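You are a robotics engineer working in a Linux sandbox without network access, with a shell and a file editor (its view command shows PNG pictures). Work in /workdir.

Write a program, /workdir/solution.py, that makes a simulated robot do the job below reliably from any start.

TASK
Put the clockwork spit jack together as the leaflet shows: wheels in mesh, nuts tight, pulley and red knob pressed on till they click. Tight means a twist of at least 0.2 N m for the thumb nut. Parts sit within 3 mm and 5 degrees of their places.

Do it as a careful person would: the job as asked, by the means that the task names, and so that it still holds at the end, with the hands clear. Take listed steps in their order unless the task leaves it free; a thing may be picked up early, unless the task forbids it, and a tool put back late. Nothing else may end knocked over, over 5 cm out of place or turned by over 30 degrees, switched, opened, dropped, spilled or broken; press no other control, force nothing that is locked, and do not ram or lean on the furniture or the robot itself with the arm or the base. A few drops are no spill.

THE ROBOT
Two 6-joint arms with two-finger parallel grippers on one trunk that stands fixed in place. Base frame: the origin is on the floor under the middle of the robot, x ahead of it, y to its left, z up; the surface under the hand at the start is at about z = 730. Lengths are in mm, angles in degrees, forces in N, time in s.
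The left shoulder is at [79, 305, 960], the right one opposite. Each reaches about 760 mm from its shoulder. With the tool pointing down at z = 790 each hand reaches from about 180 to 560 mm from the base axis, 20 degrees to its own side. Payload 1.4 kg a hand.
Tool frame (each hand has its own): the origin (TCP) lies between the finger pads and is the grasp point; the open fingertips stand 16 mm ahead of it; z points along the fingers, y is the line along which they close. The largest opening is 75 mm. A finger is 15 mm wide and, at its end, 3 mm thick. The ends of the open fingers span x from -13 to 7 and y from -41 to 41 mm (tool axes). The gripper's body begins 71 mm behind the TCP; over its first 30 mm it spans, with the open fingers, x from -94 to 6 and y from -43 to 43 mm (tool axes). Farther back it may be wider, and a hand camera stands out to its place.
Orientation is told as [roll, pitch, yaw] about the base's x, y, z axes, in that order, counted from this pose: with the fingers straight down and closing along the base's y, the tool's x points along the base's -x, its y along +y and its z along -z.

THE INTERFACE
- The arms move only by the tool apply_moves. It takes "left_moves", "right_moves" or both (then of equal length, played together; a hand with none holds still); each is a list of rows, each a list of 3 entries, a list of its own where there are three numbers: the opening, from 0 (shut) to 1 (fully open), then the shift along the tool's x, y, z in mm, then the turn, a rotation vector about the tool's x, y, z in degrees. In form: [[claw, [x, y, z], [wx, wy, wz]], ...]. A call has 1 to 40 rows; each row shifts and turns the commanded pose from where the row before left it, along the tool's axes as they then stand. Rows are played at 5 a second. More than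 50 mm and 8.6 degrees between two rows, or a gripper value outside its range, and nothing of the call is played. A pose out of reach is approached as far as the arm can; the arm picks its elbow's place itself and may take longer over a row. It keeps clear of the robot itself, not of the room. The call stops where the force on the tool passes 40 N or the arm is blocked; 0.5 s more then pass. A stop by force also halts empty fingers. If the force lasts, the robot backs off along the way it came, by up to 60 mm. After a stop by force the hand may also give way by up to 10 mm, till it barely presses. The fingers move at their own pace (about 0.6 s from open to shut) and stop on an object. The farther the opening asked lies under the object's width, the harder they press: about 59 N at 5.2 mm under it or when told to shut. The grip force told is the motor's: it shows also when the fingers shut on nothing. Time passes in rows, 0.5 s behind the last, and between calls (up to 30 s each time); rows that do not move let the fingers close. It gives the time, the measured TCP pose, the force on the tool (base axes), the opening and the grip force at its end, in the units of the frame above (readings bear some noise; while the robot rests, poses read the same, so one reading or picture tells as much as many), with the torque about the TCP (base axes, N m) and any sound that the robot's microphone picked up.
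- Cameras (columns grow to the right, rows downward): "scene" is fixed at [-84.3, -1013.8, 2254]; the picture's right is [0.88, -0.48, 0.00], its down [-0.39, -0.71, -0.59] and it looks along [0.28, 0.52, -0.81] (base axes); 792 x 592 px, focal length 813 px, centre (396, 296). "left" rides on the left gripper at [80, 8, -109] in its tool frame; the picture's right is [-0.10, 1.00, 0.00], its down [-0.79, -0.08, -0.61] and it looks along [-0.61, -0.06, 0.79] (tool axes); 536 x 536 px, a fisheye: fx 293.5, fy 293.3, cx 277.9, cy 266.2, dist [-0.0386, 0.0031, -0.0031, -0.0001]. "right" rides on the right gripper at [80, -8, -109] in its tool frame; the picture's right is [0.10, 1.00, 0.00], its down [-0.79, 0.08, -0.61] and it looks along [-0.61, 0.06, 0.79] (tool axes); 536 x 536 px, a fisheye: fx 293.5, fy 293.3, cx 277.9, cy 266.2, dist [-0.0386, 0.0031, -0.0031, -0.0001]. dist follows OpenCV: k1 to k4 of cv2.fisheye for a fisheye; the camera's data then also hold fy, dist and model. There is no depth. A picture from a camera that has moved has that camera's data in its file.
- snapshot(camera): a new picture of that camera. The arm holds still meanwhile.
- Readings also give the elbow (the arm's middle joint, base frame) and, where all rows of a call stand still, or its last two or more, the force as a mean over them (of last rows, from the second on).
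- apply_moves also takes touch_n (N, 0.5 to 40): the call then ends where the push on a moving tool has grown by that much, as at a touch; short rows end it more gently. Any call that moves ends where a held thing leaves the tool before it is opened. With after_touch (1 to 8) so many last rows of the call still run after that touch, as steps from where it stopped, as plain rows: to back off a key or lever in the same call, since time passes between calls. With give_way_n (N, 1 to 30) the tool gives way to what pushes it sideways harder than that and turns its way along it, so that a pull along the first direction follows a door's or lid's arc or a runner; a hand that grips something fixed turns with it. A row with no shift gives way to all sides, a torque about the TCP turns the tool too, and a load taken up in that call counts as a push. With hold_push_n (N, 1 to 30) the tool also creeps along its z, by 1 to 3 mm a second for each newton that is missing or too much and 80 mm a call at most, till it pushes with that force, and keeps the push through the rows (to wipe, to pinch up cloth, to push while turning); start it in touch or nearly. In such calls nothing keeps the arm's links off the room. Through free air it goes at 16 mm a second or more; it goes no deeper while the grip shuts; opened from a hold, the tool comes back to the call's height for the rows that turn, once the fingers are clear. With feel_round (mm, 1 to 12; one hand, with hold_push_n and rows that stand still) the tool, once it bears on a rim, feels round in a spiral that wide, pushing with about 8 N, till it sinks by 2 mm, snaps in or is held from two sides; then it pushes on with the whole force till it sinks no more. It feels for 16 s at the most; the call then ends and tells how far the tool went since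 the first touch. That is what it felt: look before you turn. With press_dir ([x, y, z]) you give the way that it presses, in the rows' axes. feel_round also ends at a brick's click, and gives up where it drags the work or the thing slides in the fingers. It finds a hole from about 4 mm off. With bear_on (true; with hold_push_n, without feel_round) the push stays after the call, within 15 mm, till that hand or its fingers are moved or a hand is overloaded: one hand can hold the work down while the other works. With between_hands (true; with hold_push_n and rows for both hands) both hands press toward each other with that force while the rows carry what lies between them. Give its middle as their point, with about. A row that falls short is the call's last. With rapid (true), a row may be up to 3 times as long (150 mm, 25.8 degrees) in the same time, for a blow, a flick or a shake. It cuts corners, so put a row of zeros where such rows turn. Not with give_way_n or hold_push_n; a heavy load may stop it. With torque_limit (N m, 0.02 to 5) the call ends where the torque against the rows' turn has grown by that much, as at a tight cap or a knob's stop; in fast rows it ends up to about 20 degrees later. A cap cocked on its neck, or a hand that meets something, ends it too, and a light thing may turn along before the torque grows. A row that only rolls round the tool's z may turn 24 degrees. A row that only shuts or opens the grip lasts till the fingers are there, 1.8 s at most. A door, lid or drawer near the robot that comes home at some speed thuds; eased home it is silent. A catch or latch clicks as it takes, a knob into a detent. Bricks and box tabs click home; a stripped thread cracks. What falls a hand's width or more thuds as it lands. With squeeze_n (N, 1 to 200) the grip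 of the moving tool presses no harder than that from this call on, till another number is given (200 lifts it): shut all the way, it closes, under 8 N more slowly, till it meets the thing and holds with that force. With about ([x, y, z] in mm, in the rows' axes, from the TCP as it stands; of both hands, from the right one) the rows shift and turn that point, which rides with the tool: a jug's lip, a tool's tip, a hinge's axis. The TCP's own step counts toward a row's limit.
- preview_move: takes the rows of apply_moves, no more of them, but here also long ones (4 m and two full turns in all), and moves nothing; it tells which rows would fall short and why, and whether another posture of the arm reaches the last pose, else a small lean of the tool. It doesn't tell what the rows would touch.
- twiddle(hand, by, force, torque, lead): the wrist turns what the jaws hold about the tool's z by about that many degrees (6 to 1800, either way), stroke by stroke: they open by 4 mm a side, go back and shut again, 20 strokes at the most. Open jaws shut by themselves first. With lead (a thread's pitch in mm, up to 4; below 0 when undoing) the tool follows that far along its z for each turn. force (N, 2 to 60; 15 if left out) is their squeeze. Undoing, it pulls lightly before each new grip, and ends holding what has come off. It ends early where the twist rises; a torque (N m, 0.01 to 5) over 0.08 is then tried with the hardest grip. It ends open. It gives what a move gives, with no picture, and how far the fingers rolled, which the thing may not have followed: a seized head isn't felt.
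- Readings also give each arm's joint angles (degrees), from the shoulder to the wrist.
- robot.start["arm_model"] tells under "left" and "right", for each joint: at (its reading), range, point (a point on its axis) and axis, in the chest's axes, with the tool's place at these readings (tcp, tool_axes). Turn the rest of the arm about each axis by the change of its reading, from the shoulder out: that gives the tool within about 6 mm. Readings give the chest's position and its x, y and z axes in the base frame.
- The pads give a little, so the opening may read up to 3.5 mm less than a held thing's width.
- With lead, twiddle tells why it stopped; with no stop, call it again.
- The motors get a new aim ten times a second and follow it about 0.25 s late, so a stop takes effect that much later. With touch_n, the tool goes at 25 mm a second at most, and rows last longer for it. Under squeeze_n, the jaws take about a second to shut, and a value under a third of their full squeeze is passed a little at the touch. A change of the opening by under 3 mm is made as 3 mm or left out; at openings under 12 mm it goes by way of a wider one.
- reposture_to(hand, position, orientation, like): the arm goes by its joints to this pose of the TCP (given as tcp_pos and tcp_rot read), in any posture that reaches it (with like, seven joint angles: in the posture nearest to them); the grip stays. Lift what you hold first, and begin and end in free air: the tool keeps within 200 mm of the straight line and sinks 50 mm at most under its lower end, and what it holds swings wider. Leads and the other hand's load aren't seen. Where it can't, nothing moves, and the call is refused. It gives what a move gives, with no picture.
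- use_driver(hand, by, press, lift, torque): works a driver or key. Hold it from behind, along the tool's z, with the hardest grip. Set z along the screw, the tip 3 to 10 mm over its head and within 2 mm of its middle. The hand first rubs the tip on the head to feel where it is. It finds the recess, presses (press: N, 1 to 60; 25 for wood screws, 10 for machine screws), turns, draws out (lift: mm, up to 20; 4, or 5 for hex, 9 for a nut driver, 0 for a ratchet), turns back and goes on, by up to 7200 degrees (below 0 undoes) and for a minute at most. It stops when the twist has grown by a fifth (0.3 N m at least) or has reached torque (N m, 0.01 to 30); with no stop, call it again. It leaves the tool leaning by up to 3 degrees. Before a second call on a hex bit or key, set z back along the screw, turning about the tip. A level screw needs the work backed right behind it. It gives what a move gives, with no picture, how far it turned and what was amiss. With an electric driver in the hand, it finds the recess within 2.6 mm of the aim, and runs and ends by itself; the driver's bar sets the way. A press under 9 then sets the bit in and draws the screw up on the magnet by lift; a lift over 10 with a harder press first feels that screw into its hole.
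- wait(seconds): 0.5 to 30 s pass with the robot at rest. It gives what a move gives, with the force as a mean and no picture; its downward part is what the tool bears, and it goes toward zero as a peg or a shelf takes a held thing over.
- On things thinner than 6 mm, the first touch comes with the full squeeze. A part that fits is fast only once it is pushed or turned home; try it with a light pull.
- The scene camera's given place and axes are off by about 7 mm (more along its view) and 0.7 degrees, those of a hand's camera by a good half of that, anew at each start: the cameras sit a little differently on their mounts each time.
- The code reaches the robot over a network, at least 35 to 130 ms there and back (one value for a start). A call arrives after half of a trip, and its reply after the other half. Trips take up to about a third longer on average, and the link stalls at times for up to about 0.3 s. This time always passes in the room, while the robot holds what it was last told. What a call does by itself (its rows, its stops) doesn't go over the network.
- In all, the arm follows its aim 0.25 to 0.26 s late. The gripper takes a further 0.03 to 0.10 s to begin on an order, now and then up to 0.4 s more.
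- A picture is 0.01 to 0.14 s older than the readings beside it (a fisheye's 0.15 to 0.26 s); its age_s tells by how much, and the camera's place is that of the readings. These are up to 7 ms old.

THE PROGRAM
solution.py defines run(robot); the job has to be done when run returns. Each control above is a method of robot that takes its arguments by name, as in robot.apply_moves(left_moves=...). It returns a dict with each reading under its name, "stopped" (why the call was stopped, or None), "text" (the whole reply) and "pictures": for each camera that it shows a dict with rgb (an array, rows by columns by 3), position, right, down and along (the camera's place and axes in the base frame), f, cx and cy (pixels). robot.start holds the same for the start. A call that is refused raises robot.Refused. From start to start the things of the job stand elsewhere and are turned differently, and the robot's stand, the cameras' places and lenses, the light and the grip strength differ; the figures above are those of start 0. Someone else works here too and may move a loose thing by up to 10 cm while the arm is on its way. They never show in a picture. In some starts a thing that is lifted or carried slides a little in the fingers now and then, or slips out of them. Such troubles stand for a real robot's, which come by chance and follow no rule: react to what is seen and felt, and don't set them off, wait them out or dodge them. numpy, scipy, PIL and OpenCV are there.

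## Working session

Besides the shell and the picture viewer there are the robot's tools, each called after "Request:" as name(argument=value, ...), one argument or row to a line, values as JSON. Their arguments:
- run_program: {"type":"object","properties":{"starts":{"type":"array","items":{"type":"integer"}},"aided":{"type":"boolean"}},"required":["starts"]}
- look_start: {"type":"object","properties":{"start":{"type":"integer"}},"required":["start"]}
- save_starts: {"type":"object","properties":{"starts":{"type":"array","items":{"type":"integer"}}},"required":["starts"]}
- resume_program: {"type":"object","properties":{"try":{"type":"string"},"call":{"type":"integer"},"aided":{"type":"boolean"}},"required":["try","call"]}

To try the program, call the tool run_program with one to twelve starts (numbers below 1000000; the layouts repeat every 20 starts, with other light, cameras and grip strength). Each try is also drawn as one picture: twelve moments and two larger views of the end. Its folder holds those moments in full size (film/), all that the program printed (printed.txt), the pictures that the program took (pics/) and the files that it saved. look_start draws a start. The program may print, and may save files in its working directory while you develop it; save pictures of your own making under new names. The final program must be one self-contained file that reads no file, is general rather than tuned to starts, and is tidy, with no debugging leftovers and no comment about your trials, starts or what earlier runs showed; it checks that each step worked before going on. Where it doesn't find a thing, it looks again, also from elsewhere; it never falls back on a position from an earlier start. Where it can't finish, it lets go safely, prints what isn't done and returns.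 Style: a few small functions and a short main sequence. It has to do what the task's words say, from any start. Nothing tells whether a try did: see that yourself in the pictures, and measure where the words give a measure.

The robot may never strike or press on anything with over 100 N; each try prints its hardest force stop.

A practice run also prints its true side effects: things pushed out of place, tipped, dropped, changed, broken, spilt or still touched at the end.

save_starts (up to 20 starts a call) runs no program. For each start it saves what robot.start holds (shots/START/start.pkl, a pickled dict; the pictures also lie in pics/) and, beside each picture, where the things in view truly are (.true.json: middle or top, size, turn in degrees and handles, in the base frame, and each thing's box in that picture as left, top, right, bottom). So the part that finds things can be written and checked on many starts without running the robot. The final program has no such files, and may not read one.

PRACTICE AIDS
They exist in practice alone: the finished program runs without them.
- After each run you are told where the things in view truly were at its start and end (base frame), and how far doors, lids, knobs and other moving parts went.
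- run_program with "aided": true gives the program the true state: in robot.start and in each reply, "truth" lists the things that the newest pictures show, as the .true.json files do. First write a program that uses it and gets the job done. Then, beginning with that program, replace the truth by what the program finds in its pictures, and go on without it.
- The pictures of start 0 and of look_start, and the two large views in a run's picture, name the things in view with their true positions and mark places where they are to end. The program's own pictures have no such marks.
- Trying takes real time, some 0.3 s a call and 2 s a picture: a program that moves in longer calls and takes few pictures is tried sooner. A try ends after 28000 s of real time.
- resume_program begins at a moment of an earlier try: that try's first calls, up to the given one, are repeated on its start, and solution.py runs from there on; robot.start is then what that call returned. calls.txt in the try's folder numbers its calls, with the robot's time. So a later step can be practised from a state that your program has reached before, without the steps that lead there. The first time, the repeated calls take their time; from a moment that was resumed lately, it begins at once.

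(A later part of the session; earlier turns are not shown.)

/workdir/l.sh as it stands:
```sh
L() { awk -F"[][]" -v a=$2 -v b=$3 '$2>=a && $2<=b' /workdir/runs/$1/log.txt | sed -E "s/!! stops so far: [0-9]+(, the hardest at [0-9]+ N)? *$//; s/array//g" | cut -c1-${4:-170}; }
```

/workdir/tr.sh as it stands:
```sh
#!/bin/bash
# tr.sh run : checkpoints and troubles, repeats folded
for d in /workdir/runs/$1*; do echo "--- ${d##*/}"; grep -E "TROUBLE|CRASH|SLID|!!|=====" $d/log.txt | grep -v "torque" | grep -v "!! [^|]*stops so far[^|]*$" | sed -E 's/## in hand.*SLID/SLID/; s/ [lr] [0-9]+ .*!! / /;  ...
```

```bash
cd /workdir && ./tr.sh 043 | fold -w 250; . ./l.sh; L 043_start31 895 1110 200 | grep "##"
```

```text
--- 043_start24
bring_frame[136] s0[163] <[177] stopped in row 34 (left hand): the held thing left the tool; the> <[178] the spring barrel has slipped out of the fingers> s1[220] <[228] the fingers don't get round the large wheel> s2[268] <[280] stopped in row 5 (le
ft hand): the held thing left the tool; the> <[281] the small wheel has slipped out of the fingers> s3[337] s4[411] s5[539] s6[565] s7[597] s8[648] s9[757] s10[877] <[886] stopped (right hand): the held thing left the tool; the commande> <[888] the t
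humb nut has slipped out of the fingers> s11[1197] s12[1222] s13[1245] s14[1278] <[1299] snap> s15[1303] s16[1336] <[1358] snap> finished[1364] 
--- 043_start27
bring_frame[135] s0[181] s1[222] s2[247] s3[280] s4[319] s5[351] s6[381] s7[408] s8[464] s9[565] s10[687] <[745] stopped in row 14 (right hand): the held thing left the tool; th> <[746] the thumb nut has slipped out of the fingers> <[781] the fingers
 missed the thumb nut> s11[1028] <[1040] stopped in row 5 (left hand): the held thing left the tool; the> <[1041] the ratchet has slipped out of the fingers> s12[1084] s13[1116] s14[1137] <[1162] snap> s15[1166] s16[1186] <[1210] snap> finished[1216]
 
--- 043_start31
bring_frame[135] s0[165] s1[196] s2[221] s3[245] s4[275] <[284] SLID> s5[321] s6[347] s7[376] s8[424] s9[536] s10[658] s11[816] s12[842] <[850] the fingers don't get round the pawl> s13[895] <[972] the key isn't where it was> +<[1242] a key is nowher
e to be seen> ++finished[1483] 
--- 043_start34
bring_frame[134] <[149] stopped in row 40 (right hand): the arm was blocked; the command> <[150] travel [141.1 21.9 32.5 -4.3 4.8 -0. ]> <[154] travel [13.1 15.3 13.8 3.1 -3.1 -0.2]> <[165] the frame isn't where it was> s0[181] s1[222] s2[247] s3[271
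] s4[311] s5[339] s6[366] s7[395] s8[441] s9[561] s10[672] s11[830] s12[875] s13[901] s14[999] <[1047] the pulley doesn't click> <[1089] snap> s15[1093] <[1103] stopped in row 4 (right hand): the held thing left the tool; th> <[1104] the bell has sli
pped out of the fingers> s16[1144] <[1148] the red knob isn't where it was> +<[1318] snap> finished[1324] 
--- 043_start38
bring_frame[135] s0[157] s1[193] s2[221] s3[246] s4[284] s5[311] s6[338] s7[366] s8[397] s9[502] s10[625] s11[774] s12[804] s13[833] s14[927] <[954] snap> s15[958] s16[979] <[1003] snap> finished[1009] 
--- 043_start39
bring_frame[134] s0[159] s1[190] s2[211] s3[239] s4[263] s5[290] s6[319] <[330] stopped in row 6 (left hand): the held thing left the tool; the> <[331] the pillar has slipped out of the fingers> s7[370] s8[418] s9[570] s10[744] s11[901] s12[928] s13[
950] s14[974] <[1015] snap> s15[1019] s16[1048] <[1071] snap> finished[1077] 
[895] ## jack 0.54 [-0.4 -1.1  0.9 -0.2 -0.1 -0.2]
[895] ## height pawl 1 [(0.42, -0.5), (0.33, 2.1), (0.23, 5.9), (0.19, 9.0), (0.21, 12.5)] [ 0.6  0.1 -0.5 -0.1 -0.  -0.6]
[895] ## ===== s13 clock 1925.7 cpu 119 MB 387 04:01
[911] ## inspect key 55 ((1.3702601045465839, 4.2913139496301635), 103)
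[911] ## plan key 103 cost 2.5 24.3 85
[915] ## approach key right 157 [ 1.  -0.7 -0.7 -1.9  2.2 -1.3] 12.4 [ -0.  -11.   12.6] [ 0.   0.9 -0.3]
[915] ## way in [4.  0.2 0. ]
[918] ## at [ 0.1 -0.6  0.9] [ 0.1 -0.2  0.  -0.2  0.1  0.2]
[921] ## in hand (152, ([ 0.8,  0. , -0.5,  0. ,  0.5, -0.4])) (152, ([ 0.9,  0. , -0.5,  0. ,  0.6, -0.4])) 
[921] ## next False 24.4 103
[925] ## in hand (186, ([ 0.1,  0. , -0.1,  0.1,  0.3,  0.3])) (187, ([ 0.2,  0. , -0.1,  0.1,  0.3,  0.3])) 
[928] ## down [ 1.3 -0.8 -0.4  0.1 -0.3  0.1] [-2.4 -2.   0.8]
[947] ## inspect key 200 ((1.648161603014666, 3.7822563016884625), 100)
[947] ## plan key 100 cost 3.5 16.4 85
[950] ## approach key left 182 [-0.  -0.2  0.1 -0.2 -0.4  0.3] 12.4 [ -0.  -10.5  13.8] [ 0.   0.9 -0.5]
[950] ## way in [3.3 2.2 0. ]
[954] ## at [ 0.4 -0.3  0.3] [-0.  -0.3  0.1 -0.4  0.1 -0.2]
[957] ## in hand (157, ([-0.1, -0.1, -0.2,  0.1,  0.1, -0.4])) (157, ([ 0. , -0.1, -0.3,  0.2,  0.2, -0.4])) 
[957] ## next False 17.4 0
[962] ## in hand (63, ([-0.1,  0.1,  0.1, -0.1,  0.3,  0.3])) (67, ([-0.1,  0.1,  0.2, -0.1,  0.2,  0.3])) 
[964] ## down [-0.8 -0.5  0.5 -0.5  0.1 -0.2] [-2.7 -0.2  1.7]
[968] ## plan key 0 cost 1.3 0.2 1
[972] ## approach key left 2 [ -9.4 -13.3  -0.    0.   -0.   11.2] 4.6 [-1.3  0.  43.9] [ 0.2  0.  -1. ]
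[972] ## TROUBLE the key isn't where it was
[987] ## inspect key 12 ((8.456913185440627, 97.25900285812067), 94)
[987] ## TROUBLE the key isn't where it was
```

```bash
cd /workdir && . ./l.sh; L 043_start31 957 1030 220; ls runs/043_start31 | head -20; ls runs/043_start31/* | grep -E "09[5-9]|10[0-3]" | head -40
```

```text
[957] ## in hand (157, ([-0.1, -0.1, -0.2,  0.1,  0.1, -0.4])) (157, ([ 0. , -0.1, -0.3,  0.2,  0.2, -0.4])) 
[957] ## next False 17.4 0
[958] l 0 anchor [550.4, 47.6, 786.1] F [0.2, -1.2, -1.2] M [0.01, -0.04, 0.03] w 11.9 57.0 
[959] l 40  [472.8, 65.9, 845.2] F [2.6, -2.1, -0.4] M [0.09, 0.01, -0.03] w 11.9 57.5 
[960] l 40  [331.0, 99.3, 838.9] F [0.3, 0.4, 1.3] M [0.04, 0.01, 0.0] w 11.9 56.8 
[961] l 4  [331.1, 98.7, 831.8] F [0.7, 0.1, 0.7] M [0.04, 0.03, 0.0] w 11.9 57.0 
[962] ## in hand (63, ([-0.1,  0.1,  0.1, -0.1,  0.3,  0.3])) (67, ([-0.1,  0.1,  0.2, -0.1,  0.2,  0.3])) 
[963] l 2  [329.6, 99.4, 821.8] F [-1.6, -0.4, 0.2] M [0.04, 0.0, 0.01] w 11.9 57.7 
[964] l 5  [330.1, 98.6, 815.8] F [-2.7, -0.2, 1.7] M [0.07, 0.06, 0.01] w 11.9 57.3 
[964] ## down [-0.8 -0.5  0.5 -0.5  0.1 -0.2] [-2.7 -0.2  1.7]
[965] l 1  [329.8, 98.1, 816.2] F [1.1, 0.4, -0.5] M [0.07, 0.04, 0.0] w 11.9 57.0 
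[966] l 1  [328.8, 97.5, 816.5] F [1.2, 2.2, 0.1] M [0.05, 0.01, -0.13] w 24.8 0.0 
[967] l 6  [328.1, 124.6, 833.5] F [-0.7, -1.1, -1.3] M [0.04, -0.03, 0.02] w 27.0 0.2 
[968] l 12  [327.8, 124.8, 900.7] F [-1.1, -1.2, -1.1] M [0.01, -0.02, 0.01] w 27.0 0.0 
[968] ## plan key 0 cost 1.3 0.2 1
[969] l 0 anchor [328.5, 125.1, 902.6] F [-0.4, -1.1, -1.7] M [-0.01, -0.01, 0.04] w 27.0 0.1 
[970] l 40  [328.7, 88.2, 914.4] F [-1.1, 0.6, -0.9] M [-0.04, -0.01, 0.03] w 18.7 0.0 
[971] l 7  [328.1, 87.8, 871.3] F [0.5, -0.1, 0.5] M [-0.07, 0.03, 0.01] w 18.7 0.0 
[972] ## approach key left 2 [ -9.4 -13.3  -0.    0.   -0.   11.2] 4.6 [-1.3  0.  43.9] [ 0.2  0.  -1. ]
[972] ## TROUBLE the key isn't where it was
[973] l 1  [328.7, 88.6, 871.2] F [-1.6, 0.9, -0.7] M [-0.03, 0.02, 0.05] w 18.7 0.0 
[974] l 1  [329.4, 88.2, 871.3] F [0.2, 0.1, 0.2] M [-0.01, 0.02, 0.0] w 33.8 0.0 
[975] l 7  [329.9, 88.5, 911.8] F [-0.6, 0.9, -0.9] M [-0.06, 0.0, 0.01] w 33.8 0.1 
[976] l 0 anchor [329.4, 89.0, 912.7] F [-0.5, -0.1, -1.1] M [-0.01, 0.0, 0.01] w 33.8 0.0 
[977] l 30  [358.3, 99.8, 861.0] F [-1.7, 0.7, 0.8] M [0.01, -0.02, 0.0] w 74.9 0.1 
[979] l 0 anchor [358.7, 99.8, 861.6] F [-2.1, 0.8, 0.9] M [0.03, -0.02, -0.06] w 74.9 0.0 
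[980] l 30  [362.8, 82.1, 889.3] F [-2.8, 1.3, -0.3] M [0.0, 0.03, 0.02] w 74.9 0.0 
[982] l 0 anchor [362.8, 82.1, 889.3] F [-1.8, 0.8, -0.7] M [-0.04, -0.03, 0.03] w 74.9 0.0 
[983] l 27  [331.4, 58.5, 895.5] F [1.0, -0.6, -0.5] M [0.01, 0.07, -0.04] w 74.9 0.0 
[985] l 0 anchor [331.3, 58.5, 895.5] F [1.3, -1.5, -0.1] M [0.07, 0.02, 0.0] w 74.9 0.0 
[986] l 26  [341.0, 72.9, 869.7] F [-2.6, 0.6, 0.0] M [-0.02, -0.04, -0.01] w 74.9 0.0 
[987] ## inspect key 12 ((8.456913185440627, 97.25900285812067), 94)
[987] ## TROUBLE the key isn't where it was
[988] l 0 anchor [341.1, 72.9, 869.7] F [-1.5, 0.5, 0.1] M [0.02, -0.05, -0.03] w 74.9 0.1 
[989] l 18  [388.3, 95.1, 832.9] F [0.2, 1.0, 0.0] M [0.03, 0.04, -0.06] w 74.9 0.1 
[991] l 0 anchor [387.7, 95.9, 831.6] F [-0.8, 0.1, 2.2] M [0.05, 0.02, -0.01] w 74.9 0.0 
[992] l 28  [366.7, 112.1, 860.8] F [0.0, 0.3, -0.4] M [-0.03, 0.02, 0.07] w 74.9 0.0 
[994] l 0 anchor [366.7, 112.1, 860.9] F [-0.1, 0.3, -0.9] M [-0.06, 0.0, 0.03] w 74.9 0.1 
[995] l 31  [302.4, 61.9, 865.3] F [0.8, -1.0, 0.2] M [-0.01, 0.07, -0.02] w 74.9 0.1 
[997] l 0 anchor [302.4, 61.9, 865.3] F [1.0, -1.5, -0.3] M [-0.01, 0.04, -0.01] w 74.9 0.1 
[998] l 31  [355.2, 62.4, 862.3] F [-1.4, 1.5, -0.1] M [-0.02, -0.04, 0.0] w 74.9 0.0 
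[1000] l 0 anchor [355.4, 62.6, 862.4] F [-2.1, 0.6, -0.4] M [0.02, 0.01, -0.02] w 74.9 0.1 
[1001] l 40  [340.8, 411.6, 925.3] F [2.7, 0.7, 0.6] M [0.03, 0.07, 0.05] w 74.9 0.1 
[1002] l 12  [296.1, 474.9, 931.7] F [1.1, 1.0, 0.4] M [0.01, 0.04, 0.03] w 74.9 0.1 
[1003] r 0 anchor [305.2, -469.1, 930.8] F [0.6, -0.2, -0.5] M [0.02, 0.01, 0.02] w 27.0 0.0 
[1004] r 40  [371.8, -108.0, 860.6] F [-2.6, -1.5, -0.4] M [0.0, -0.02, -0.02] w 74.9 0.1 
[1005] r 3  [371.9, -107.8, 860.7] F [-1.5, -0.6, -0.1] M [0.0, 0.0, -0.01] w 74.9 0.0 
[1007] r 0 anchor [371.5, -108.1, 860.9] F [-1.0, -1.2, 0.2] M [0.05, 0.01, 0.05] w 74.9 0.0 
[1008] r 26  [388.9, -148.4, 856.3] F [-3.1, -0.8, -0.6] M [-0.03, -0.03, -0.01] w 74.9 0.1 
[1010] r 0 anchor [389.0, -148.4, 856.3] F [-2.0, 0.7, -0.3] M [-0.02, -0.01, 0.02] w 74.9 0.0 
[1011] r 13  [483.3, -150.7, 866.3] F [-0.5, 0.3, -0.2] M [-0.03, -0.01, -0.02] w 74.9 0.1 
[1013] r 0 anchor [483.6, -151.1, 866.6] F [1.4, 1.5, -0.8] M [0.01, 0.03, -0.01] w 74.9 0.1 
[1014] r 30  [487.1, -131.9, 865.6] F [-2.8, -0.1, -1.0] M [0.05, -0.04, 0.03] w 74.9 0.0 
[1016] r 0 anchor [487.2, -132.0, 865.7] F [-2.2, -0.7, 0.3] M [0.06, 0.0, 0.04] w 74.9 0.1 
[1017] r 23  [633.0, -124.7, 840.3] F [0.6, -0.1, 0.6] M [-0.06, 0.0, -0.03] w 74.9 0.1 
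[1019] r 0 anchor [632.3, -125.0, 839.5] F [0.6, -0.4, 0.4] M [-0.02, 0.02, 0.01] w 74.9 0.1 
[1020] r 34  [604.8, -147.2, 862.7] F [3.8, 1.3, -0.1] M [0.06, 0.03, 0.01] w 74.9 0.0 
[1022] r 0 anchor [604.7, -147.1, 862.7] F [2.6, 0.8, 0.6] M [0.05, -0.02, -0.01] w 74.9 0.1 
[1023] r 25  [626.3, -275.6, 824.0] F [-2.7, -0.8, 0.7] M [0.04, 0.05, 0.0] w 74.9 0.0 
[1025] r 0 anchor [625.8, -275.4, 822.4] F [-2.5, -0.8, 0.3] M [0.04, 0.03, 0.0] w 74.9 0.1 
[1026] r 26  [619.7, -332.5, 870.9] F [3.9, 0.0, 1.0] M [-0.01, -0.01, 0.03] w 74.9 0.1 
[1028] r 0 anchor [619.6, -332.5, 870.8] F [2.4, 0.0, 0.3] M [-0.07, 0.02, 0.01] w 74.9 0.0 
[1029] r 14  [496.0, -329.2, 861.1] F [3.2, -1.0, 0.7] M [0.03, 0.01, 0.02] w 74.9 0.1 
arm.pk
bring_frame.pk
calls.txt
film
film.png
log.txt
pics
printed.txt
s0.pk
s1.pk
s10.pk
s11.pk
s12.pk
s13.pk
s2.pk
s3.pk
s4.pk
s5.pk
s6.pk
s7.pk
runs/043_start31/x0950_pick.jpg
runs/043_start31/x0957_hand.jpg
runs/043_start31/x0962_hand.jpg
runs/043_start31/x0972_pick.jpg
runs/043_start31/x0987_inspect.jpg
098_right.json
098_right.png
1002_left.json
1002_left.png
1005_left.json
1005_left.png
1008_left.json
1008_left.png
1011_left.json
1011_left.png
1014_left.json
1014_left.png
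101_right.json
101_right.png
1021_left.json
1021_left.png
1026_left.json
1026_left.png
1037_left.json
1037_left.png
1096_right.json
1096_right.png
1099_right.json
1099_right.png
1102_right.json
1102_right.png
```

```bash
cd /workdir && cat src/62_look.py src/65_plan.py src/60_bench.py
```

```text
# ---------------------------------------------------------------- finding things

SURE, LIKELY = 30, 14    # merits of a match
DISCS = {nut: 9.5, ratchet: 4.5, pulley: 6.5, knob: 7}    # parts that look much the same turned over about this height
ROUND_FRAME = [((-120, 120, 250), -60), ((-220, 0, 200), 0), ((-100, -60, 260), 60), ((-40, 200, 230), 60), ((-200, 150, 330), -30), ((-60, 40, 240), -90)]


def overlaps(kind, T, bodies):
    """Whether a part at this pose would lie inside one of the bodies."""
    points = carry(T, kind.shape.skin(4.0))
    return any((shape.distance(carry(inverse(B), points)) < -1).mean() > 0.08 for shape, B in bodies)


def squared(T, views):
    """The ratchet's pose, turned by whole teeth till its square hole lies as the views show it."""
    flat, corners = np.add.outer(np.arange(-8, 8.1, 0.4), 1j * np.arange(-8, 8.1, 0.4)), 0
    for view in views:
        seen = fit(RATCHET, T, [view], np.array([1.5, 1.5, 1, 0.5, 0.5, 1]), (2, 1.5, 1, 0.7))[0]
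        face = np.dstack([flat.real, flat.imag, np.full(flat.shape, 9.0 * (carry(inverse(T), view.eye)[2] > 4.5))])
        grey = sample(view.rgb, view.project(carry(seen, face))).mean(2)
        hollow = np.abs(grey - np.median(grey[np.abs(flat) > 5.5])) * (np.abs(flat) < 6)
        hollow = np.minimum(hollow, np.median(hollow[np.abs(flat) < 3]))
        offset = flat - np.average(flat, weights=hollow ** 2 + 1e-9)
        corners -= (hollow * np.exp(4j * np.angle(offset) - (np.abs(offset) - 3.7) ** 2 / 1.6)).sum()
    return T @ pose(R=turn(UP, 30 * round(np.angle(corners, deg=True) / 120)))


def borne_out(kind, T, view):
    """How much the finer edges of a disc speak for its pose, and the shade in its bore if that is open below only."""
    T = fit(kind.shape, T, [view], np.array([1.5, 1.5, 1.5, 4, 4, 4]), (2, 1.5, 1, 1, 0.7, 0.7))[0]
    found, count = view.pull(kind.shape, T, (), 0.7)[2:]
    ring = np.array([turn(UP, angle)[:, 0] for angle in range(0, 360, 30)]) * kind.shape.radius
    bore, face = np.median(sample(view.rgb, view.project(carry(T, [0.12 * ring, 0.5 * ring]))).mean(2), 1)
    shown = kind in (pulley, knob) and unit(T[:3, 3] - view.eye) @ T[:3, 2] > 0.25
    return found - 0.3 * count + shown * 30 * (min(np.log((face + 5) / (bore + 5)), 0.6) - 0.25)


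def turned_over(kind, T, views):
    """By how much the views bear out a disc's pose better if it is turned over."""
    over = [T @ pose([0, 0, 2 * DISCS[kind]], OVER @ turn(UP, yaw)) for yaw in (0, 10, 20)[:3 if kind is ratchet else 1]]
    poses = [fit(kind.shape, guess, views, np.array([2, 2, 2, 6, 6, 6]), (2, 1.5, 1, 1))[0] for guess in [T, *over]]
    merits = [sum(borne_out(kind, guess, view) for view in views) + 3 * guess[2, 2] for guess in poses]
    say('way up', kind.name, round(angle_between(T[:3, 2], UP)), len(views), np.round(merits))
    return max(merits[1:]) - merits[0]


def examine(bench, kind, point, views, floors=()):
    """How much speaks for a part that lies anyhow near a point, on the table or at one of the given heights, and its pose."""
    views, bodies, R = best_views(views, point), bench.bodies_near(point), attitudes(kind)
    floors = [*floors, *[MAT_TOP + BLOCKS[2]] * (kind is bridge), *bench.floors(point)]
    merit, T = recognise(kind, R, point, floors, views, bodies) if views else (0, None)
    if merit > LIKELY / 2 and kind in DISCS and turned_over(kind, T, views) > 0:
        merit, T = recognise(kind, R[R[:, :, 2] @ T[:3, 2] < -0.9], carry(T, kind.shape.middle), floors, views, bodies)
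    if T is None or overlaps(kind, T, bodies + [(MAT_SHAPE, raised(bench.mat.T, -2)), (LEAFLET, bench.mat.T)]):
        return 0, None
    T = raised(T, max(0, TABLE_TOP - carry(T, kind.shape.corners)[:, 2].min()))
    return merit, squared(T, views) if kind is ratchet else kind.nearest(T, pose()) if kind is pillar else T


def confirm(bench, thing, views):
    """How much speaks for a thing lying about as it did, and its pose now."""
    R = np.array([turn(UP, angle) @ thing.T[:3, :3] for angle in (0, -5, 5, -10, 10)])
    merit, T = recognise(thing.kind, R, thing.middle, [carry(thing.T, thing.shape.corners)[:, 2].min()], views, bench.bodies_near(thing.middle, thing))
    return (0, None) if T is None else (merit, thing.kind.nearest(T, thing.T))


def guesses_from(bench, views, clear):
    """For each heap in the views that is so clear, the best match of each missing kind: its rough merit, kind and middle."""
    grid = carry(bench.mat.T, np.stack(np.meshgrid(np.arange(-330, 125, 3), np.arange(-550, 551, 3), [0], indexing="ij"), -1)[:, :, 0])
    heaps, found = clutter(views, grid, [bench.mat.body] + [thing.body for thing in bench.things]), []
    peaks = (heaps == cv2.dilate(heaps, np.ones((7, 7)))) & (heaps > clear)
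    for centre in grid[1:-1, 1:-1][peaks[1:-1, 1:-1]] + 13 * UP:
        bodies = bench.bodies_near(centre)
        if all(shape.distance(carry(inverse(T), centre - np.outer([0, 6, 20], UP))).min() > 9 for shape, T in bodies):
            clues = [Evidence(view, centre, bodies) for view in best_views(views, centre)]
            for kind in bench.missing if clues else []:
                poses, scores = matches(kind, attitudes(kind), bench.floors(centre), clues)
                found.append((0.55 * scores[0], kind, carry(poses[0], kind.shape.middle)))
    return found


def take_stock(bench, views, guesses, least):
    """Adds those of the missing parts that the views show near the guesses, the surest first."""
    queue = [(*guess, None, None) for guess in guesses]
    while queue := sorted((entry for entry in queue if entry[0] > least and entry[1] in bench.missing), key=lambda entry: entry[0]):
        merit, kind, point, T, neighbours = queue.pop()
        bodies = bench.bodies_near(point, reach=45)
        if neighbours == len(bodies):
            bench.things.append(Thing(kind.shape, T, kind))
            bench.things[-1].sure = upright(T, 2) and merit > SURE
            say('found', kind.name, round(merit), point, round(angle_between(T[:3, 2], UP)))
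        elif all(shape.distance(carry(inverse(B), point[None]))[0] > 2 for shape, B in bodies):
            merit, T = examine(bench, kind, point, views)
            if T is not None:
                point = carry(T, kind.shape.middle)
                queue.append((merit, kind, point, T, len(bench.bodies_near(point, reach=45))))


def review(bench, views):
    """Forgets the loose parts that the views show to be gone."""
    for thing in bench.loose:
        near = [view for view in best_views(views, thing.middle, 4) if np.linalg.norm(view.eye - thing.middle) < 320]
        if len(near) > 1 and sum(view.sees(thing.middle[None], bench.bodies_near(thing.middle, thing))[0] for view in near) > 1:
            merit = confirm(bench, thing, near)[0]
            say('review', thing.kind.name, round(merit))
            if merit < LIKELY:
                bench.things.remove(thing)


def survey(bench, depths):
    """Pictures of the whole length of the mat, at these distances beyond its middle."""
    views = []
    for arm in bench.arms[::-1]:
        side = np.sign(arm.base[1])
        for row, y in enumerate((70, 250, 430)):
            for column, x in enumerate(depths[::(-1) ** row]):
                for aside in (-100, 100)[::(-1) ** column]:
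                    views += bench.look_at(arm, carry(bench.mat.T, [x, side * y, 0]), np.array([-60 if aside * x > 0 else 20, side * aside, 215]))
    return views


def look_round(bench, point, height):
    """Pictures of a point from four sides."""
    arm = min(bench.arms, key=lambda arm: np.linalg.norm(arm.base - point))
    outward = heading(point - arm.base)
    offsets = [turn(UP, outward + angle) @ [0.55 * height, 0, height] for angle in (30, 120, 210, 300)]
    return [steadied(view, bench.mat) for offset in offsets for view in bench.look_at(arm, point, offset)]


def inspect(bench, thing):
    """Looks closely at a part whose pose is in doubt."""
    views, low = look_round(bench, thing.middle, 160), carry(thing.T, thing.shape.corners)[:, 2].min()
    floors = [low] * int(low > MAT_TOP + 5)
    bench.things.remove(thing)
    merit, T = examine(bench, thing.kind, thing.middle, views, floors)
    if merit > LIKELY:
        merit, T = max((merit, T), examine(bench, thing.kind, carry(T, thing.shape.middle), views, floors), key=lambda found: found[0])
    say('inspect', thing.kind.name, round(merit), T is not None and (thing.kind.apart(T, thing.T), round(angle_between(T[:3, 2], UP))))
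    snap(views[0], thing.middle, thing.shape.radius + 25, [(thing.shape, thing.T if T is None else T)], f'inspect {merit:.0f}')
    if merit < LIKELY / 2 or merit < LIKELY and thing.kind.apart(T, thing.T)[0] > 2:
        bench.lost[thing.kind] = thing.middle
        raise Stuck(f"the {thing.kind.name} isn't where it was")
    thing.T, thing.sure = T, True
    bench.things.append(thing)


def find_jack(bench):
    """Looks for the frame, with all that sits on it, round the place where it last was."""
    kind, middle = Kind("jack", bench.jack(), frame.weight, [], [0]), bench.frame.middle
    views, tried = look_round(bench, middle, 260), []
    for x, y in product(range(-110, 111, 55), repeat=2):
        clues = [Evidence(view, middle + [x, y, 0], (), cell_for(kind)) for view in views]
        poses, scores = matches(kind, attitudes(kind), (MAT_TOP, TABLE_TOP), clues)
        tried.append((scores[0], poses[0]))
    fits = [fit(kind.shape, T, views, np.array([6, 6, 6, 3, 3, 4]), (6, 4, 3, 2, 1.5, 1, 1)) for _, T in sorted(tried, key=lambda pair: -pair[0])[:5]]
    T, share, _ = max(fits, key=lambda found: found[1])
    say('find jack', [round(f[1], 2) for f in fits], gap(T, bench.frame.T))
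    snap(views[0], carry(T, FRAME.middle), 140, [(kind.shape, T)], f'refound {share:.2f}')
    if share < 0.3:
        raise Stuck("the frame is nowhere to be seen")
    bench.move_jack(level(T, min(MAT_TOP, TABLE_TOP, key=lambda floor: abs(floor - T[2, 3]))) if upright(T, 2) else T)
    bench.frame.sure = True


def search(bench, kind):
    """Looks for a part: round the place where it was lost, then all over the table, each time from other places."""
    views, count = [], len([thing for thing in bench.things if thing.kind is kind])
    depths = np.array([-230, -100, 60]) + 35 * ((bench.in_vain + 1) % 3 - 1)
    stages = [(lambda: look_round(bench, np.r_[bench.lost.pop(kind)[:2], MAT_TOP], 215), 0.5, SURE)] * (kind in bench.lost)
    for look, clear, least in stages + [(lambda: [steadied(view, bench.mat) for view in survey(bench, depths)], 0.58, SURE), (list, 0.4, LIKELY)]:
        views += look()
        review(bench, views)
        take_stock(bench, views, guesses_from(bench, views, clear), least)
        if len([thing for thing in bench.things if thing.kind is kind]) > count:
            return
    bench.in_vain += 1
    raise Stuck(f"a {kind.name} is nowhere to be seen")


def find_missing(bench, kinds):
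    """Searches for the parts of these kinds whose places aren't known, so that nothing is put down on them."""
    for kind in kinds:
        if kind in bench.missing:
            with suppress(Stuck):
                search(bench, kind)


def recalibrate(bench, views, sightings):
    calibrate(bench.arms, sightings)
    for view in views:
        view.arm.own(view, view.q, view.width)


def first_sight(bench):
    """Finds each camera's place on its mount, and about where the frame stands."""
    best = (None, 0.0)
    for x, y in (540, 60), (560, 220), (640, 0):
        for arm in bench.arms:
            side = np.sign(arm.base[1])
            for view in bench.look_at(arm, np.array([x, side * y, MAT_TOP]), np.array([-170, side * 120, 290])):
                arm.grip(15)
                find_mount(arm, [view, arm.look()])
                best = max(best, find_frame(arm.own(view, view.q, view.width)), key=lambda found: found[1])
        if best[1] > 0.4:
            return best[0][:3, 3]
    raise Stuck("the frame is nowhere to be seen")


def get_bearings(bench):
    """Calibrates the arms and their cameras on the frame and the mat, and takes stock of the parts."""
    target, views = first_sight(bench) + 20 * UP, []
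    for arm, (offset, roll) in product(bench.arms, ROUND_FRAME):
        side = np.sign(arm.base[1])
        views += bench.look_at(arm, target, np.multiply(offset, [1, side, 1]), roll * side)
    found = [(view, T, information) for view in views for T, share, information in [find_frame(view)] if share > 0.4]
    found = [(view, T, information) for view, T, information in found if sum(T[:3, 0] @ other[:3, 0] for _, other, _ in found) > 0]
    if len(found) < 4:
        raise Stuck("the frame doesn't show clearly")
    bench.frame.T = level(found[0][1], MAT_TOP)
    recalibrate(bench, views, [Sighting(view, bench.frame, inverse(view.T) @ T, information) for view, T, information in found])
    recalibrate(bench, views, sightings_of(bench.frame, views))
    bench.mat.T = find_mat(views, bench.frame.T[:3, 3])[0]
    views += survey(bench, (-100, 60))
    for _ in range(2):
        near = [view for view in views if np.linalg.norm(view.eye - bench.frame.middle) < 400]
        recalibrate(bench, views, sightings_of(bench.frame, near) + sightings_of(bench.mat, views, [bench.frame.body]))
    for arm in bench.arms:
        arm.white = white_of([view for view in views if view.arm is arm][-6:], bench.mat)
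    bench.things, bench.frame.sure, views = [bench.frame], True, [steadied(view, bench.mat) for view in views]
    take_stock(bench, views, [(np.inf, bridge, carry(bench.mat.T, BLOCKS))], SURE)
    take_stock(bench, views, guesses_from(bench, views, 0.58), LIKELY)
    find_missing(bench, bench.missing)
# ---------------------------------------------------------------- choosing grasps

Stop = namedtuple("Stop", "poses extra rise final")    # poses to put a part in next, and what each costs from there on
TO_WRIST = unit(np.array([-44.0, 0, -215]))    # a push along this line doesn't bend the wrist
REGRASP = 4.0    # what one more move costs
FREE = 55        # the least radius of a free spot
SITE = np.array([310, 0])    # where both hands work with ease
LEDGES = [(ARBOR[0] - 20, 0, PLATE + 23.5), (15, 0, DECK), (-88, 13, DECK)]    # on the barrel and on the bridge


def hardship(arm, relief, grasps, poses, rise, pushed=False, least=-1.0):
    """How awkward each of the grasps is with the part at each of the poses."""
    tools = poses[None] @ np.array([grasp.T for grasp in grasps])[:, None]
    cost = np.full(tools.shape[:2], np.inf)
    for width in {grasp.width for grasp in grasps}:
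        ok = np.array([grasp.width == width for grasp in grasps])[:, None] & (tools[..., 2, 2] < -0.3) & (np.abs(tools[..., 2, 1]) < 0.55)
        ok[ok] = carry_all(tools[ok], WRIST.corners[::2])[..., 2].min(1) > TABLE_TOP + 6
        ease = np.minimum(arm.ease(tools[ok]), arm.ease(pose([0, 0, rise]) @ tools[ok]) + 2)
        ok[ok] = ease > 4
        ease, tool = ease[ease > 4], tools[ok]
        room = relief.hand_room(tool, width + GAPS[0])
< truncated lines 254-286 >
..., 1]) < 0.3 or len(kind.spins) < 5]
        poses = [resting(kind.shape, spot, R @ spin @ turn([0, 1, 0], tilt)) for tilt in tilts for spin in spins]
        if kind.shape.radius < FREE or relief.room(raised(poses[0], 8.5)[None], kind.shape.skin(5.0))[0] >= 8:
            yield Stop(np.array(poses), np.repeat(risk + (spot[2] < MAT_TOP - 1) + np.abs(tilts) / 10, len(spins)), 25, False)


def free_spots(bench, thing):
    """Level places with room round them, handy for either arm: on the mat, where parts show best, and on the table."""
    top, half = bench.relief(without=thing).tops[0].reshape(Relief.SIZE)[::3, ::3], max(FREE, round(0.65 * thing.shape.radius))
    places = np.dstack([np.stack(np.indices(top.shape), -1) * 3.0 + Relief.LOW, top])
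    on_table = (np.abs(carry(inverse(bench.mat.T), places)[..., :2]) < TABLE_HALF - half - 20).all(-1)
    window = cv2.getStructuringElement(cv2.MORPH_ELLIPSE, (2 * (half // 3) + 1,) * 2)
    free = on_table & (cv2.dilate(top, window) - cv2.erode(top, window) < 1) & (np.linalg.norm(places[..., :2] - SITE, axis=2) > 230)
    floors = [places[free & (np.abs(top - height) < 1)] for height in (MAT_TOP, TABLE_TOP)]
    return [floor[np.linalg.norm((floor[:, :2] - [330, y]) * [1, 0.6], axis=1).argmin()] for floor in floors if len(floor) for y in (280, -280)]


def ledges(bench, thing):
    """Free places on the jack, where a slim part can be stood up with the hand far aslant."""
    relief, foot = bench.relief(thing), thing.shape.corners[thing.shape.corners[:, 2] < 16]
    spots = carry(bench.frame.T, LEDGES)
    return [spot for spot in spots if relief.room(pose(spot + UP)[None], foot)[0] > 0 > relief.room(pose(spot - UP)[None], np.zeros((1, 3)))[0]]


def plan(bench, thing, goal):
    """The arm and grasp that begin the easiest way to bring a part to the goal, and the stops on such ways."""
    kind, stops = thing.kind, [goal]
    first, starts = taking(bench, bench.relief(), kind, thing.T @ kind.twins)
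    relief = bench.relief(without=thing)
    onward = leaving(bench, relief, kind, goal)
    if (first + onward).min() > 2.2 * REGRASP and kind is not frame:
        stages = [*rests(bench, thing, free_spots(bench, thing), True), *rests(bench, thing, ledges(bench, thing), False, REGRASP)]
        puts, takes = [leaving(bench, relief, kind, stop) for stop in stages], [taking(bench, relief, kind, stop.poses[stop.extra == stop.extra.min()])[0] for stop in stages]
        for _ in range(3):
            further = [REGRASP + (take + onward).min() for take in takes]
            onward = np.min([onward] + [put + cost for put, cost in zip(puts, further)], 0)
        stops += [stop._replace(extra=stop.extra + cost) for stop, cost in zip(stages, further)]
    best = np.argmin(first + onward)
    say('plan', kind.name, round(angle_between(thing.T[:3, 2], UP)), 'cost', first[best].round(1), onward[best].round(1), len(stops))
    if not np.isfinite(first[best] + onward[best]):
        raise Stuck(f"no grasp brings the {kind.name} to its place")
    thing.T = starts[best]
    return bench.arms[best // len(kind.grasps)], kind.grasps[best % len(kind.grasps)], stops


def next_stop(bench, arm, stops):
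    """The best of the stops for a part as it lies in the hand, and its pose there."""
    grasp, relief = Grasp(inverse(arm.held), round(arm.width + 1), 0), bench.relief()
    costs = [hardship(arm, relief, [grasp], stop.poses, stop.rise, stop.final, -3)[0] + stop.extra for stop in stops]
    stop, cost = min(zip(stops, costs), key=lambda pair: pair[1].min())
    say('next', stop.final, cost.min().round(1), round(angle_between(stop.poses[cost.argmin()][:3, 2], UP)))
    if not np.isfinite(cost.min()):
        raise Stuck(f"the {arm.thing.kind.name} can't be put down as it is held")
    arm.wish = stop.poses[cost.argmin()] @ grasp.T
    return stop, stop.poses[cost.argmin()]
# ---------------------------------------------------------------- what stands where, and ways round it

STRIDE = np.array([0.22, 0.22, 0.2, 0.16, 0.14, 0.13])    # rows for each degree of a joint
SAFE_HEIGHT = 822    # over any loose part
GAPS = np.array([14, 10, 7])    # by how much the fingers may open wider than a part


class Thing:
    def __init__(self, shape, T, kind=None):
        self.shape, self.T, self.kind, self.seat, self.sure = shape, T, kind, None, False
        self.clicked, self.origin = False, None    # origin is where it last lay off the jack

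    @property
    def middle(self):
        return carry(self.T, self.shape.middle)

    @property
    def body(self):
        return self.shape, self.T


class Relief:
    """The height of whatever stands on each square millimetre of the table, also as if all things were fatter."""
    FAT, LOW, SIZE = np.array([0, 1, 2, 3, 5, 8, 12, 20], np.float32), np.array([150, -800]), np.array([750, 1600])

    def __init__(self, things):
        top = np.full(self.SIZE, TABLE_TOP, np.float32)
        for thing in things:
            points = carry(thing.T, thing.shape.skin(1.0 if thing.shape.radius < 200 else 2.0))
            np.maximum.at(top.reshape(-1), self.cells(points), points[:, 2])
        top, self.tops = cv2.morphologyEx(top, cv2.MORPH_CLOSE, np.ones((5, 5))), []
        for grown in range(int(self.FAT[-1]) + 1):
            self.tops += [top.reshape(-1)] * (grown in self.FAT)
            top = cv2.dilate(top, cv2.getStructuringElement(cv2.MORPH_RECT if grown % 5 in (1, 3) else cv2.MORPH_CROSS, (3, 3)))

    def cells(self, points):
        i, j = (np.clip(points[..., k] - (self.LOW[k] - 0.5), 0, self.SIZE[k] - 1).astype(np.int32) for k in (0, 1))
        return i * self.SIZE[1] + j

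    def room(self, poses, points):
        """How far the points keep off everything, at each of the poses."""
        rooms = []
        for part in np.array_split(poses.astype(np.float32), len(poses) // 200 + 1):
            placed = carry_all(part, points.astype(np.float32))
            cells = self.cells(placed)
            rooms.append(np.max([np.minimum((placed[..., 2] - top[cells]).min(1), fat) for top, fat in zip(self.tops, self.FAT)], 0))
        return np.concatenate(rooms)

    def hand_room(self, poses, opening, load=None):
        """The same for a hand with its load, which is a shape and its pose in the tool's axes."""
        tips, rest = hand_points(round(opening))
        if load:
            tips = np.vstack([tips, carry(load[1], load[0].skin(4.0))])
        return np.minimum(self.room(poses, tips), self.room(poses, rest) - 5)

    def opening_at(self, tool, width):
        """How wide to open the fingers round a part so as to leave them most room."""
        return max(np.minimum(width + GAPS, 75), key=lambda opening: self.hand_room(tool[None], opening)[0] + opening / 8)

    def way_in(self, tool, opening):
        """The pose beside a grasp at which the open fingers come down with most room."""
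        along = unit(tool[:3, 1] * [1, 1, 0])
        offsets = np.array([a * np.cross(UP, along) + b * along for a, b in product((0, -4, 4), (0, -2, 2))])
        rooms = self.hand_room(np.array([pose(offset + 4 * UP) @ tool for offset in offsets]), opening)
        return pose(offsets[np.argmax(np.minimum(rooms, 5) - np.linalg.norm(offsets, axis=1) / 3)]) @ tool

    def rise(self, shape, T):
        """How far a thing at this pose has to go up to hang clear of everything."""
        points = carry(T, shape.skin(2.0))
        return max(20, (self.tops[2][self.cells(points)] - points[:, 2]).max() + 8)


@cache
def hand_points(opening):
    """Close-set points on the fingers' ends, and wide-set ones on the rest of the hand."""
    backs = [np.linspace([-26, side * (opening / 2 + 4), -12.6], [-92, side * (opening / 2 + 12), -62], 10) for side in (1, -1)]
    fine, coarse = fingers(opening).skin(3.5), np.vstack([fingers(opening).skin(9.0), WRIST.skin(16.0), *backs])
    return fine[fine[:, 2] > -14], coarse[(coarse[:, 2] < -14) & (coarse[:, 2] > -200)]


def footing(T, point):
    """How far a point lies outside the frame's plate, with the frame at T."""
    return np.linalg.norm(np.maximum(np.abs(carry(inverse(T), point)[:2]) - FRAME.corners.max(0)[:2], 0))


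def eased(arm, T, drawn=1):
    """T, or where the arm can't reach it the nearest pose that leans outward and, unless told not to, is drawn in."""
    outward = unit((T[:3, 3] - arm.base) * [1, 1, 0])
    tries = np.array([nudged(T, np.r_[-k * drawn * outward, np.cross(outward, UP) * k / 2]) for k in range(0, 80, 4)])
    return tries[np.argmax(arm.ease(tries) > 1)]


class Bench:
    """The robot's picture of the table."""

    def __init__(self, robot):
        self.arms = [Arm(robot, "left"), Arm(robot, "right")]
        self.mat, self.frame = Thing(MAT_SHAPE, pose([490, 0, MAT_TOP])), Thing(FRAME, None, frame)
        self.things, self.known = [Thing(UNSEEN, pose())], (None, None)
        self.lost, self.in_vain = {}, 0    # where a part of each kind went missing, and how many searches have failed

    @property
    def seated(self):
        return [thing for thing in self.things if thing.seat]

    @property
    def loose(self):
        return [thing for thing in self.things if not thing.seat and thing is not self.frame]

    @property
    def missing(self):
        """The kinds of which not all parts have been found."""
        needed, found = [seat.kind for seat in SEATS], [thing.kind for thing in self.things]
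        return [kind for kind in dict.fromkeys(needed) if found.count(kind) < needed.count(kind)]

    def bodies_near(self, point, without=None, reach=110):
        return [t.body for t in self.things if t is not without and np.linalg.norm(t.middle - point) < reach + t.shape.radius]

    def floors(self, point):
        """The heights of what a part may rest on there."""
        outside = (np.abs(carry(inverse(self.mat.T), point)[:2]) - MAT_SHAPE.corners.max(0)[:2]).max()
        return [MAT_TOP] * int(outside < 20) + [TABLE_TOP] * int(outside > -30)

    def jack(self, without=None):
        """The frame and what sits on it, as one shape."""
        return Shape(*[thing.shape.placed(inverse(self.frame.T) @ thing.T) for thing in [self.frame, *self.seated] if thing is not without])

    def move_jack(self, T):
        shift = T @ inverse(self.frame.T)
        for thing in [self.frame, *self.seated]:
            thing.T = shift @ thing.T

    def relief(self, without=None):
        things = [self.mat, Thing(LEAFLET, self.mat.T), Thing(PLATFORM, pose())] + [t for t in self.things if t is not without]
        mark = b"".join(t.T.tobytes() for t in things)
        if self.known[0] != mark:
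            self.known = mark, Relief(things)
        return self.known[1]

    def route(self, arm, goal, opening):
        """A free path of joint angles to the goal: straight if it is near, else over the top."""
        relief, ends = self.relief(), np.array([arm.tool(), goal])
        outline = np.vstack([fingers(75).corners, *([carry(arm.held, arm.thing.shape.corners)] if arm.thing else [])])
        safe, tight = SAFE_HEIGHT * (np.linalg.norm(gap(*ends)[:2]) > 50), relief.hand_room(ends, opening, arm.load) - 1.0
        perch, best = pose(arm.base + [330, 0, 40], leaning(0, 25)), (-np.inf, None)
        stride = STRIDE * (1 + (arm.thing.kind.weight / 12 if arm.thing else 0))
        for between, height in product(([], [perch]), (safe, 840, 870, 900, 930, 970)):
            try:
                over = [eased(arm, raised(T, max(0, height - carry(T, outline)[:, 2].min()))) for T in ends]
                stops = [arm.joints, *arm.line(over[0], start=ends[0])][:1 if over[0][2, 3] < ends[0, 2, 3] + 1 else None]
                stops += [arm.solve(T) for T in between + over[1:]] + (arm.line(goal, start=over[1]) if over[1][2, 3] > goal[2, 3] + 1 else [])
            except Stuck:
                continue
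            path = [q for a, b in zip(stops, stops[1:]) for q in np.linspace(a, b, int(np.abs(b - a) @ stride) + 2)[1:]]
            poses = np.array([arm.tool(q) for a, b in zip(stops[:1] + path, path) for q in ((2 * a + b) / 3, (a + 2 * b) / 3, b)])
            aside = np.linalg.norm((poses[:, None] - ends)[:, :, :2] * [40, 40, 40, 1], axis=(2, 3))
            room = relief.hand_room(poses, opening, arm.load)
            spare = (room - np.minimum((tight + 0.3 * aside).min(1), 14)).min()    # only near its ends may the way be as tight as they are
            if spare >= 0:
                return path
            if room.min() >= min(*tight, 2):
                best = max(best, (spare, path), key=lambda pair: pair[0])
        say('route', tight, round(best[0], 1))
        if best[1] is None:
            raise Stuck("there is no free way for the hand")
        return best[1]

    def travel(self, arm, goal, opening=None):
        arm.bias = 0.3 * arm.bias
        arm.anchor()
        for rise in 0, 30, 60:
            if rise:
                say('TROUBLE travel', gap(arm.tool(), goal))
                arm.relax()
                arm.move(eased(arm, raised(arm.tool(), rise)), 10)
            path = self.route(arm, goal, max(arm.width, opening or 0))
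            arm.follow(path + path[-1:] * 3, None if opening is None else opening / 75, free=True)
            if np.linalg.norm(gap(arm.tool(), goal) * [1, 1, 1, 3, 3, 3]) < 25:
                return
        raise Stuck("the arm doesn't get to its place")

    def park(self, arm):
        """Takes a hand out of the other's way, if it isn't there."""
        side = np.sign(arm.base[1])
        goal = pose([300, side * 470, 930], leaning(side * 20, 10))
        if np.linalg.norm(gap(arm.tool(), goal)) > 30:
            self.travel(arm, goal)

    def go(self, arm, goal, opening=None):
        """Takes a hand to the goal through free air."""
        self.park(self.arms[arm is self.arms[0]])
        self.travel(arm, goal, opening)

    def look_at(self, arm, target, offset, roll=0):
        """A list with a picture of the target, taken as near as can be to the place that lies off it by offset; empty if there is none."""
        inward, poses, costs = unit((arm.base - target) * [1, 1, 0]), [], []
        for pull, rise, twist, aside in product(range(0, 161, 40), (0, 40, 80), range(-120, 121, 30), (5, 20, 35)):
            eye = target + offset + pull * inward + rise * UP
            R = leaning(heading(-inward) + twist, 0)
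            R = swing(R @ turn([0, 1, 0], aside - 36)[:, 2], unit(target - eye)) @ R
            poses.append(pose(eye - R @ arm.lens[:3, 3], R))
            costs.append(pull + 1.5 * rise + abs(aside - 20) + abs(twist - roll) / 3)
        poses, ease = np.array(poses), arm.ease(np.array(poses))
        order = [k for k in np.argsort(costs + 400 / np.maximum(ease, 1)) if ease[k] > 6][:60]
        for T in poses[order][self.relief().hand_room(poses[order], 75) > 11][:5] if order else []:
            with suppress(Stuck):
                self.go(arm, T, opening=75)
                return [arm.look()]
        return []
```

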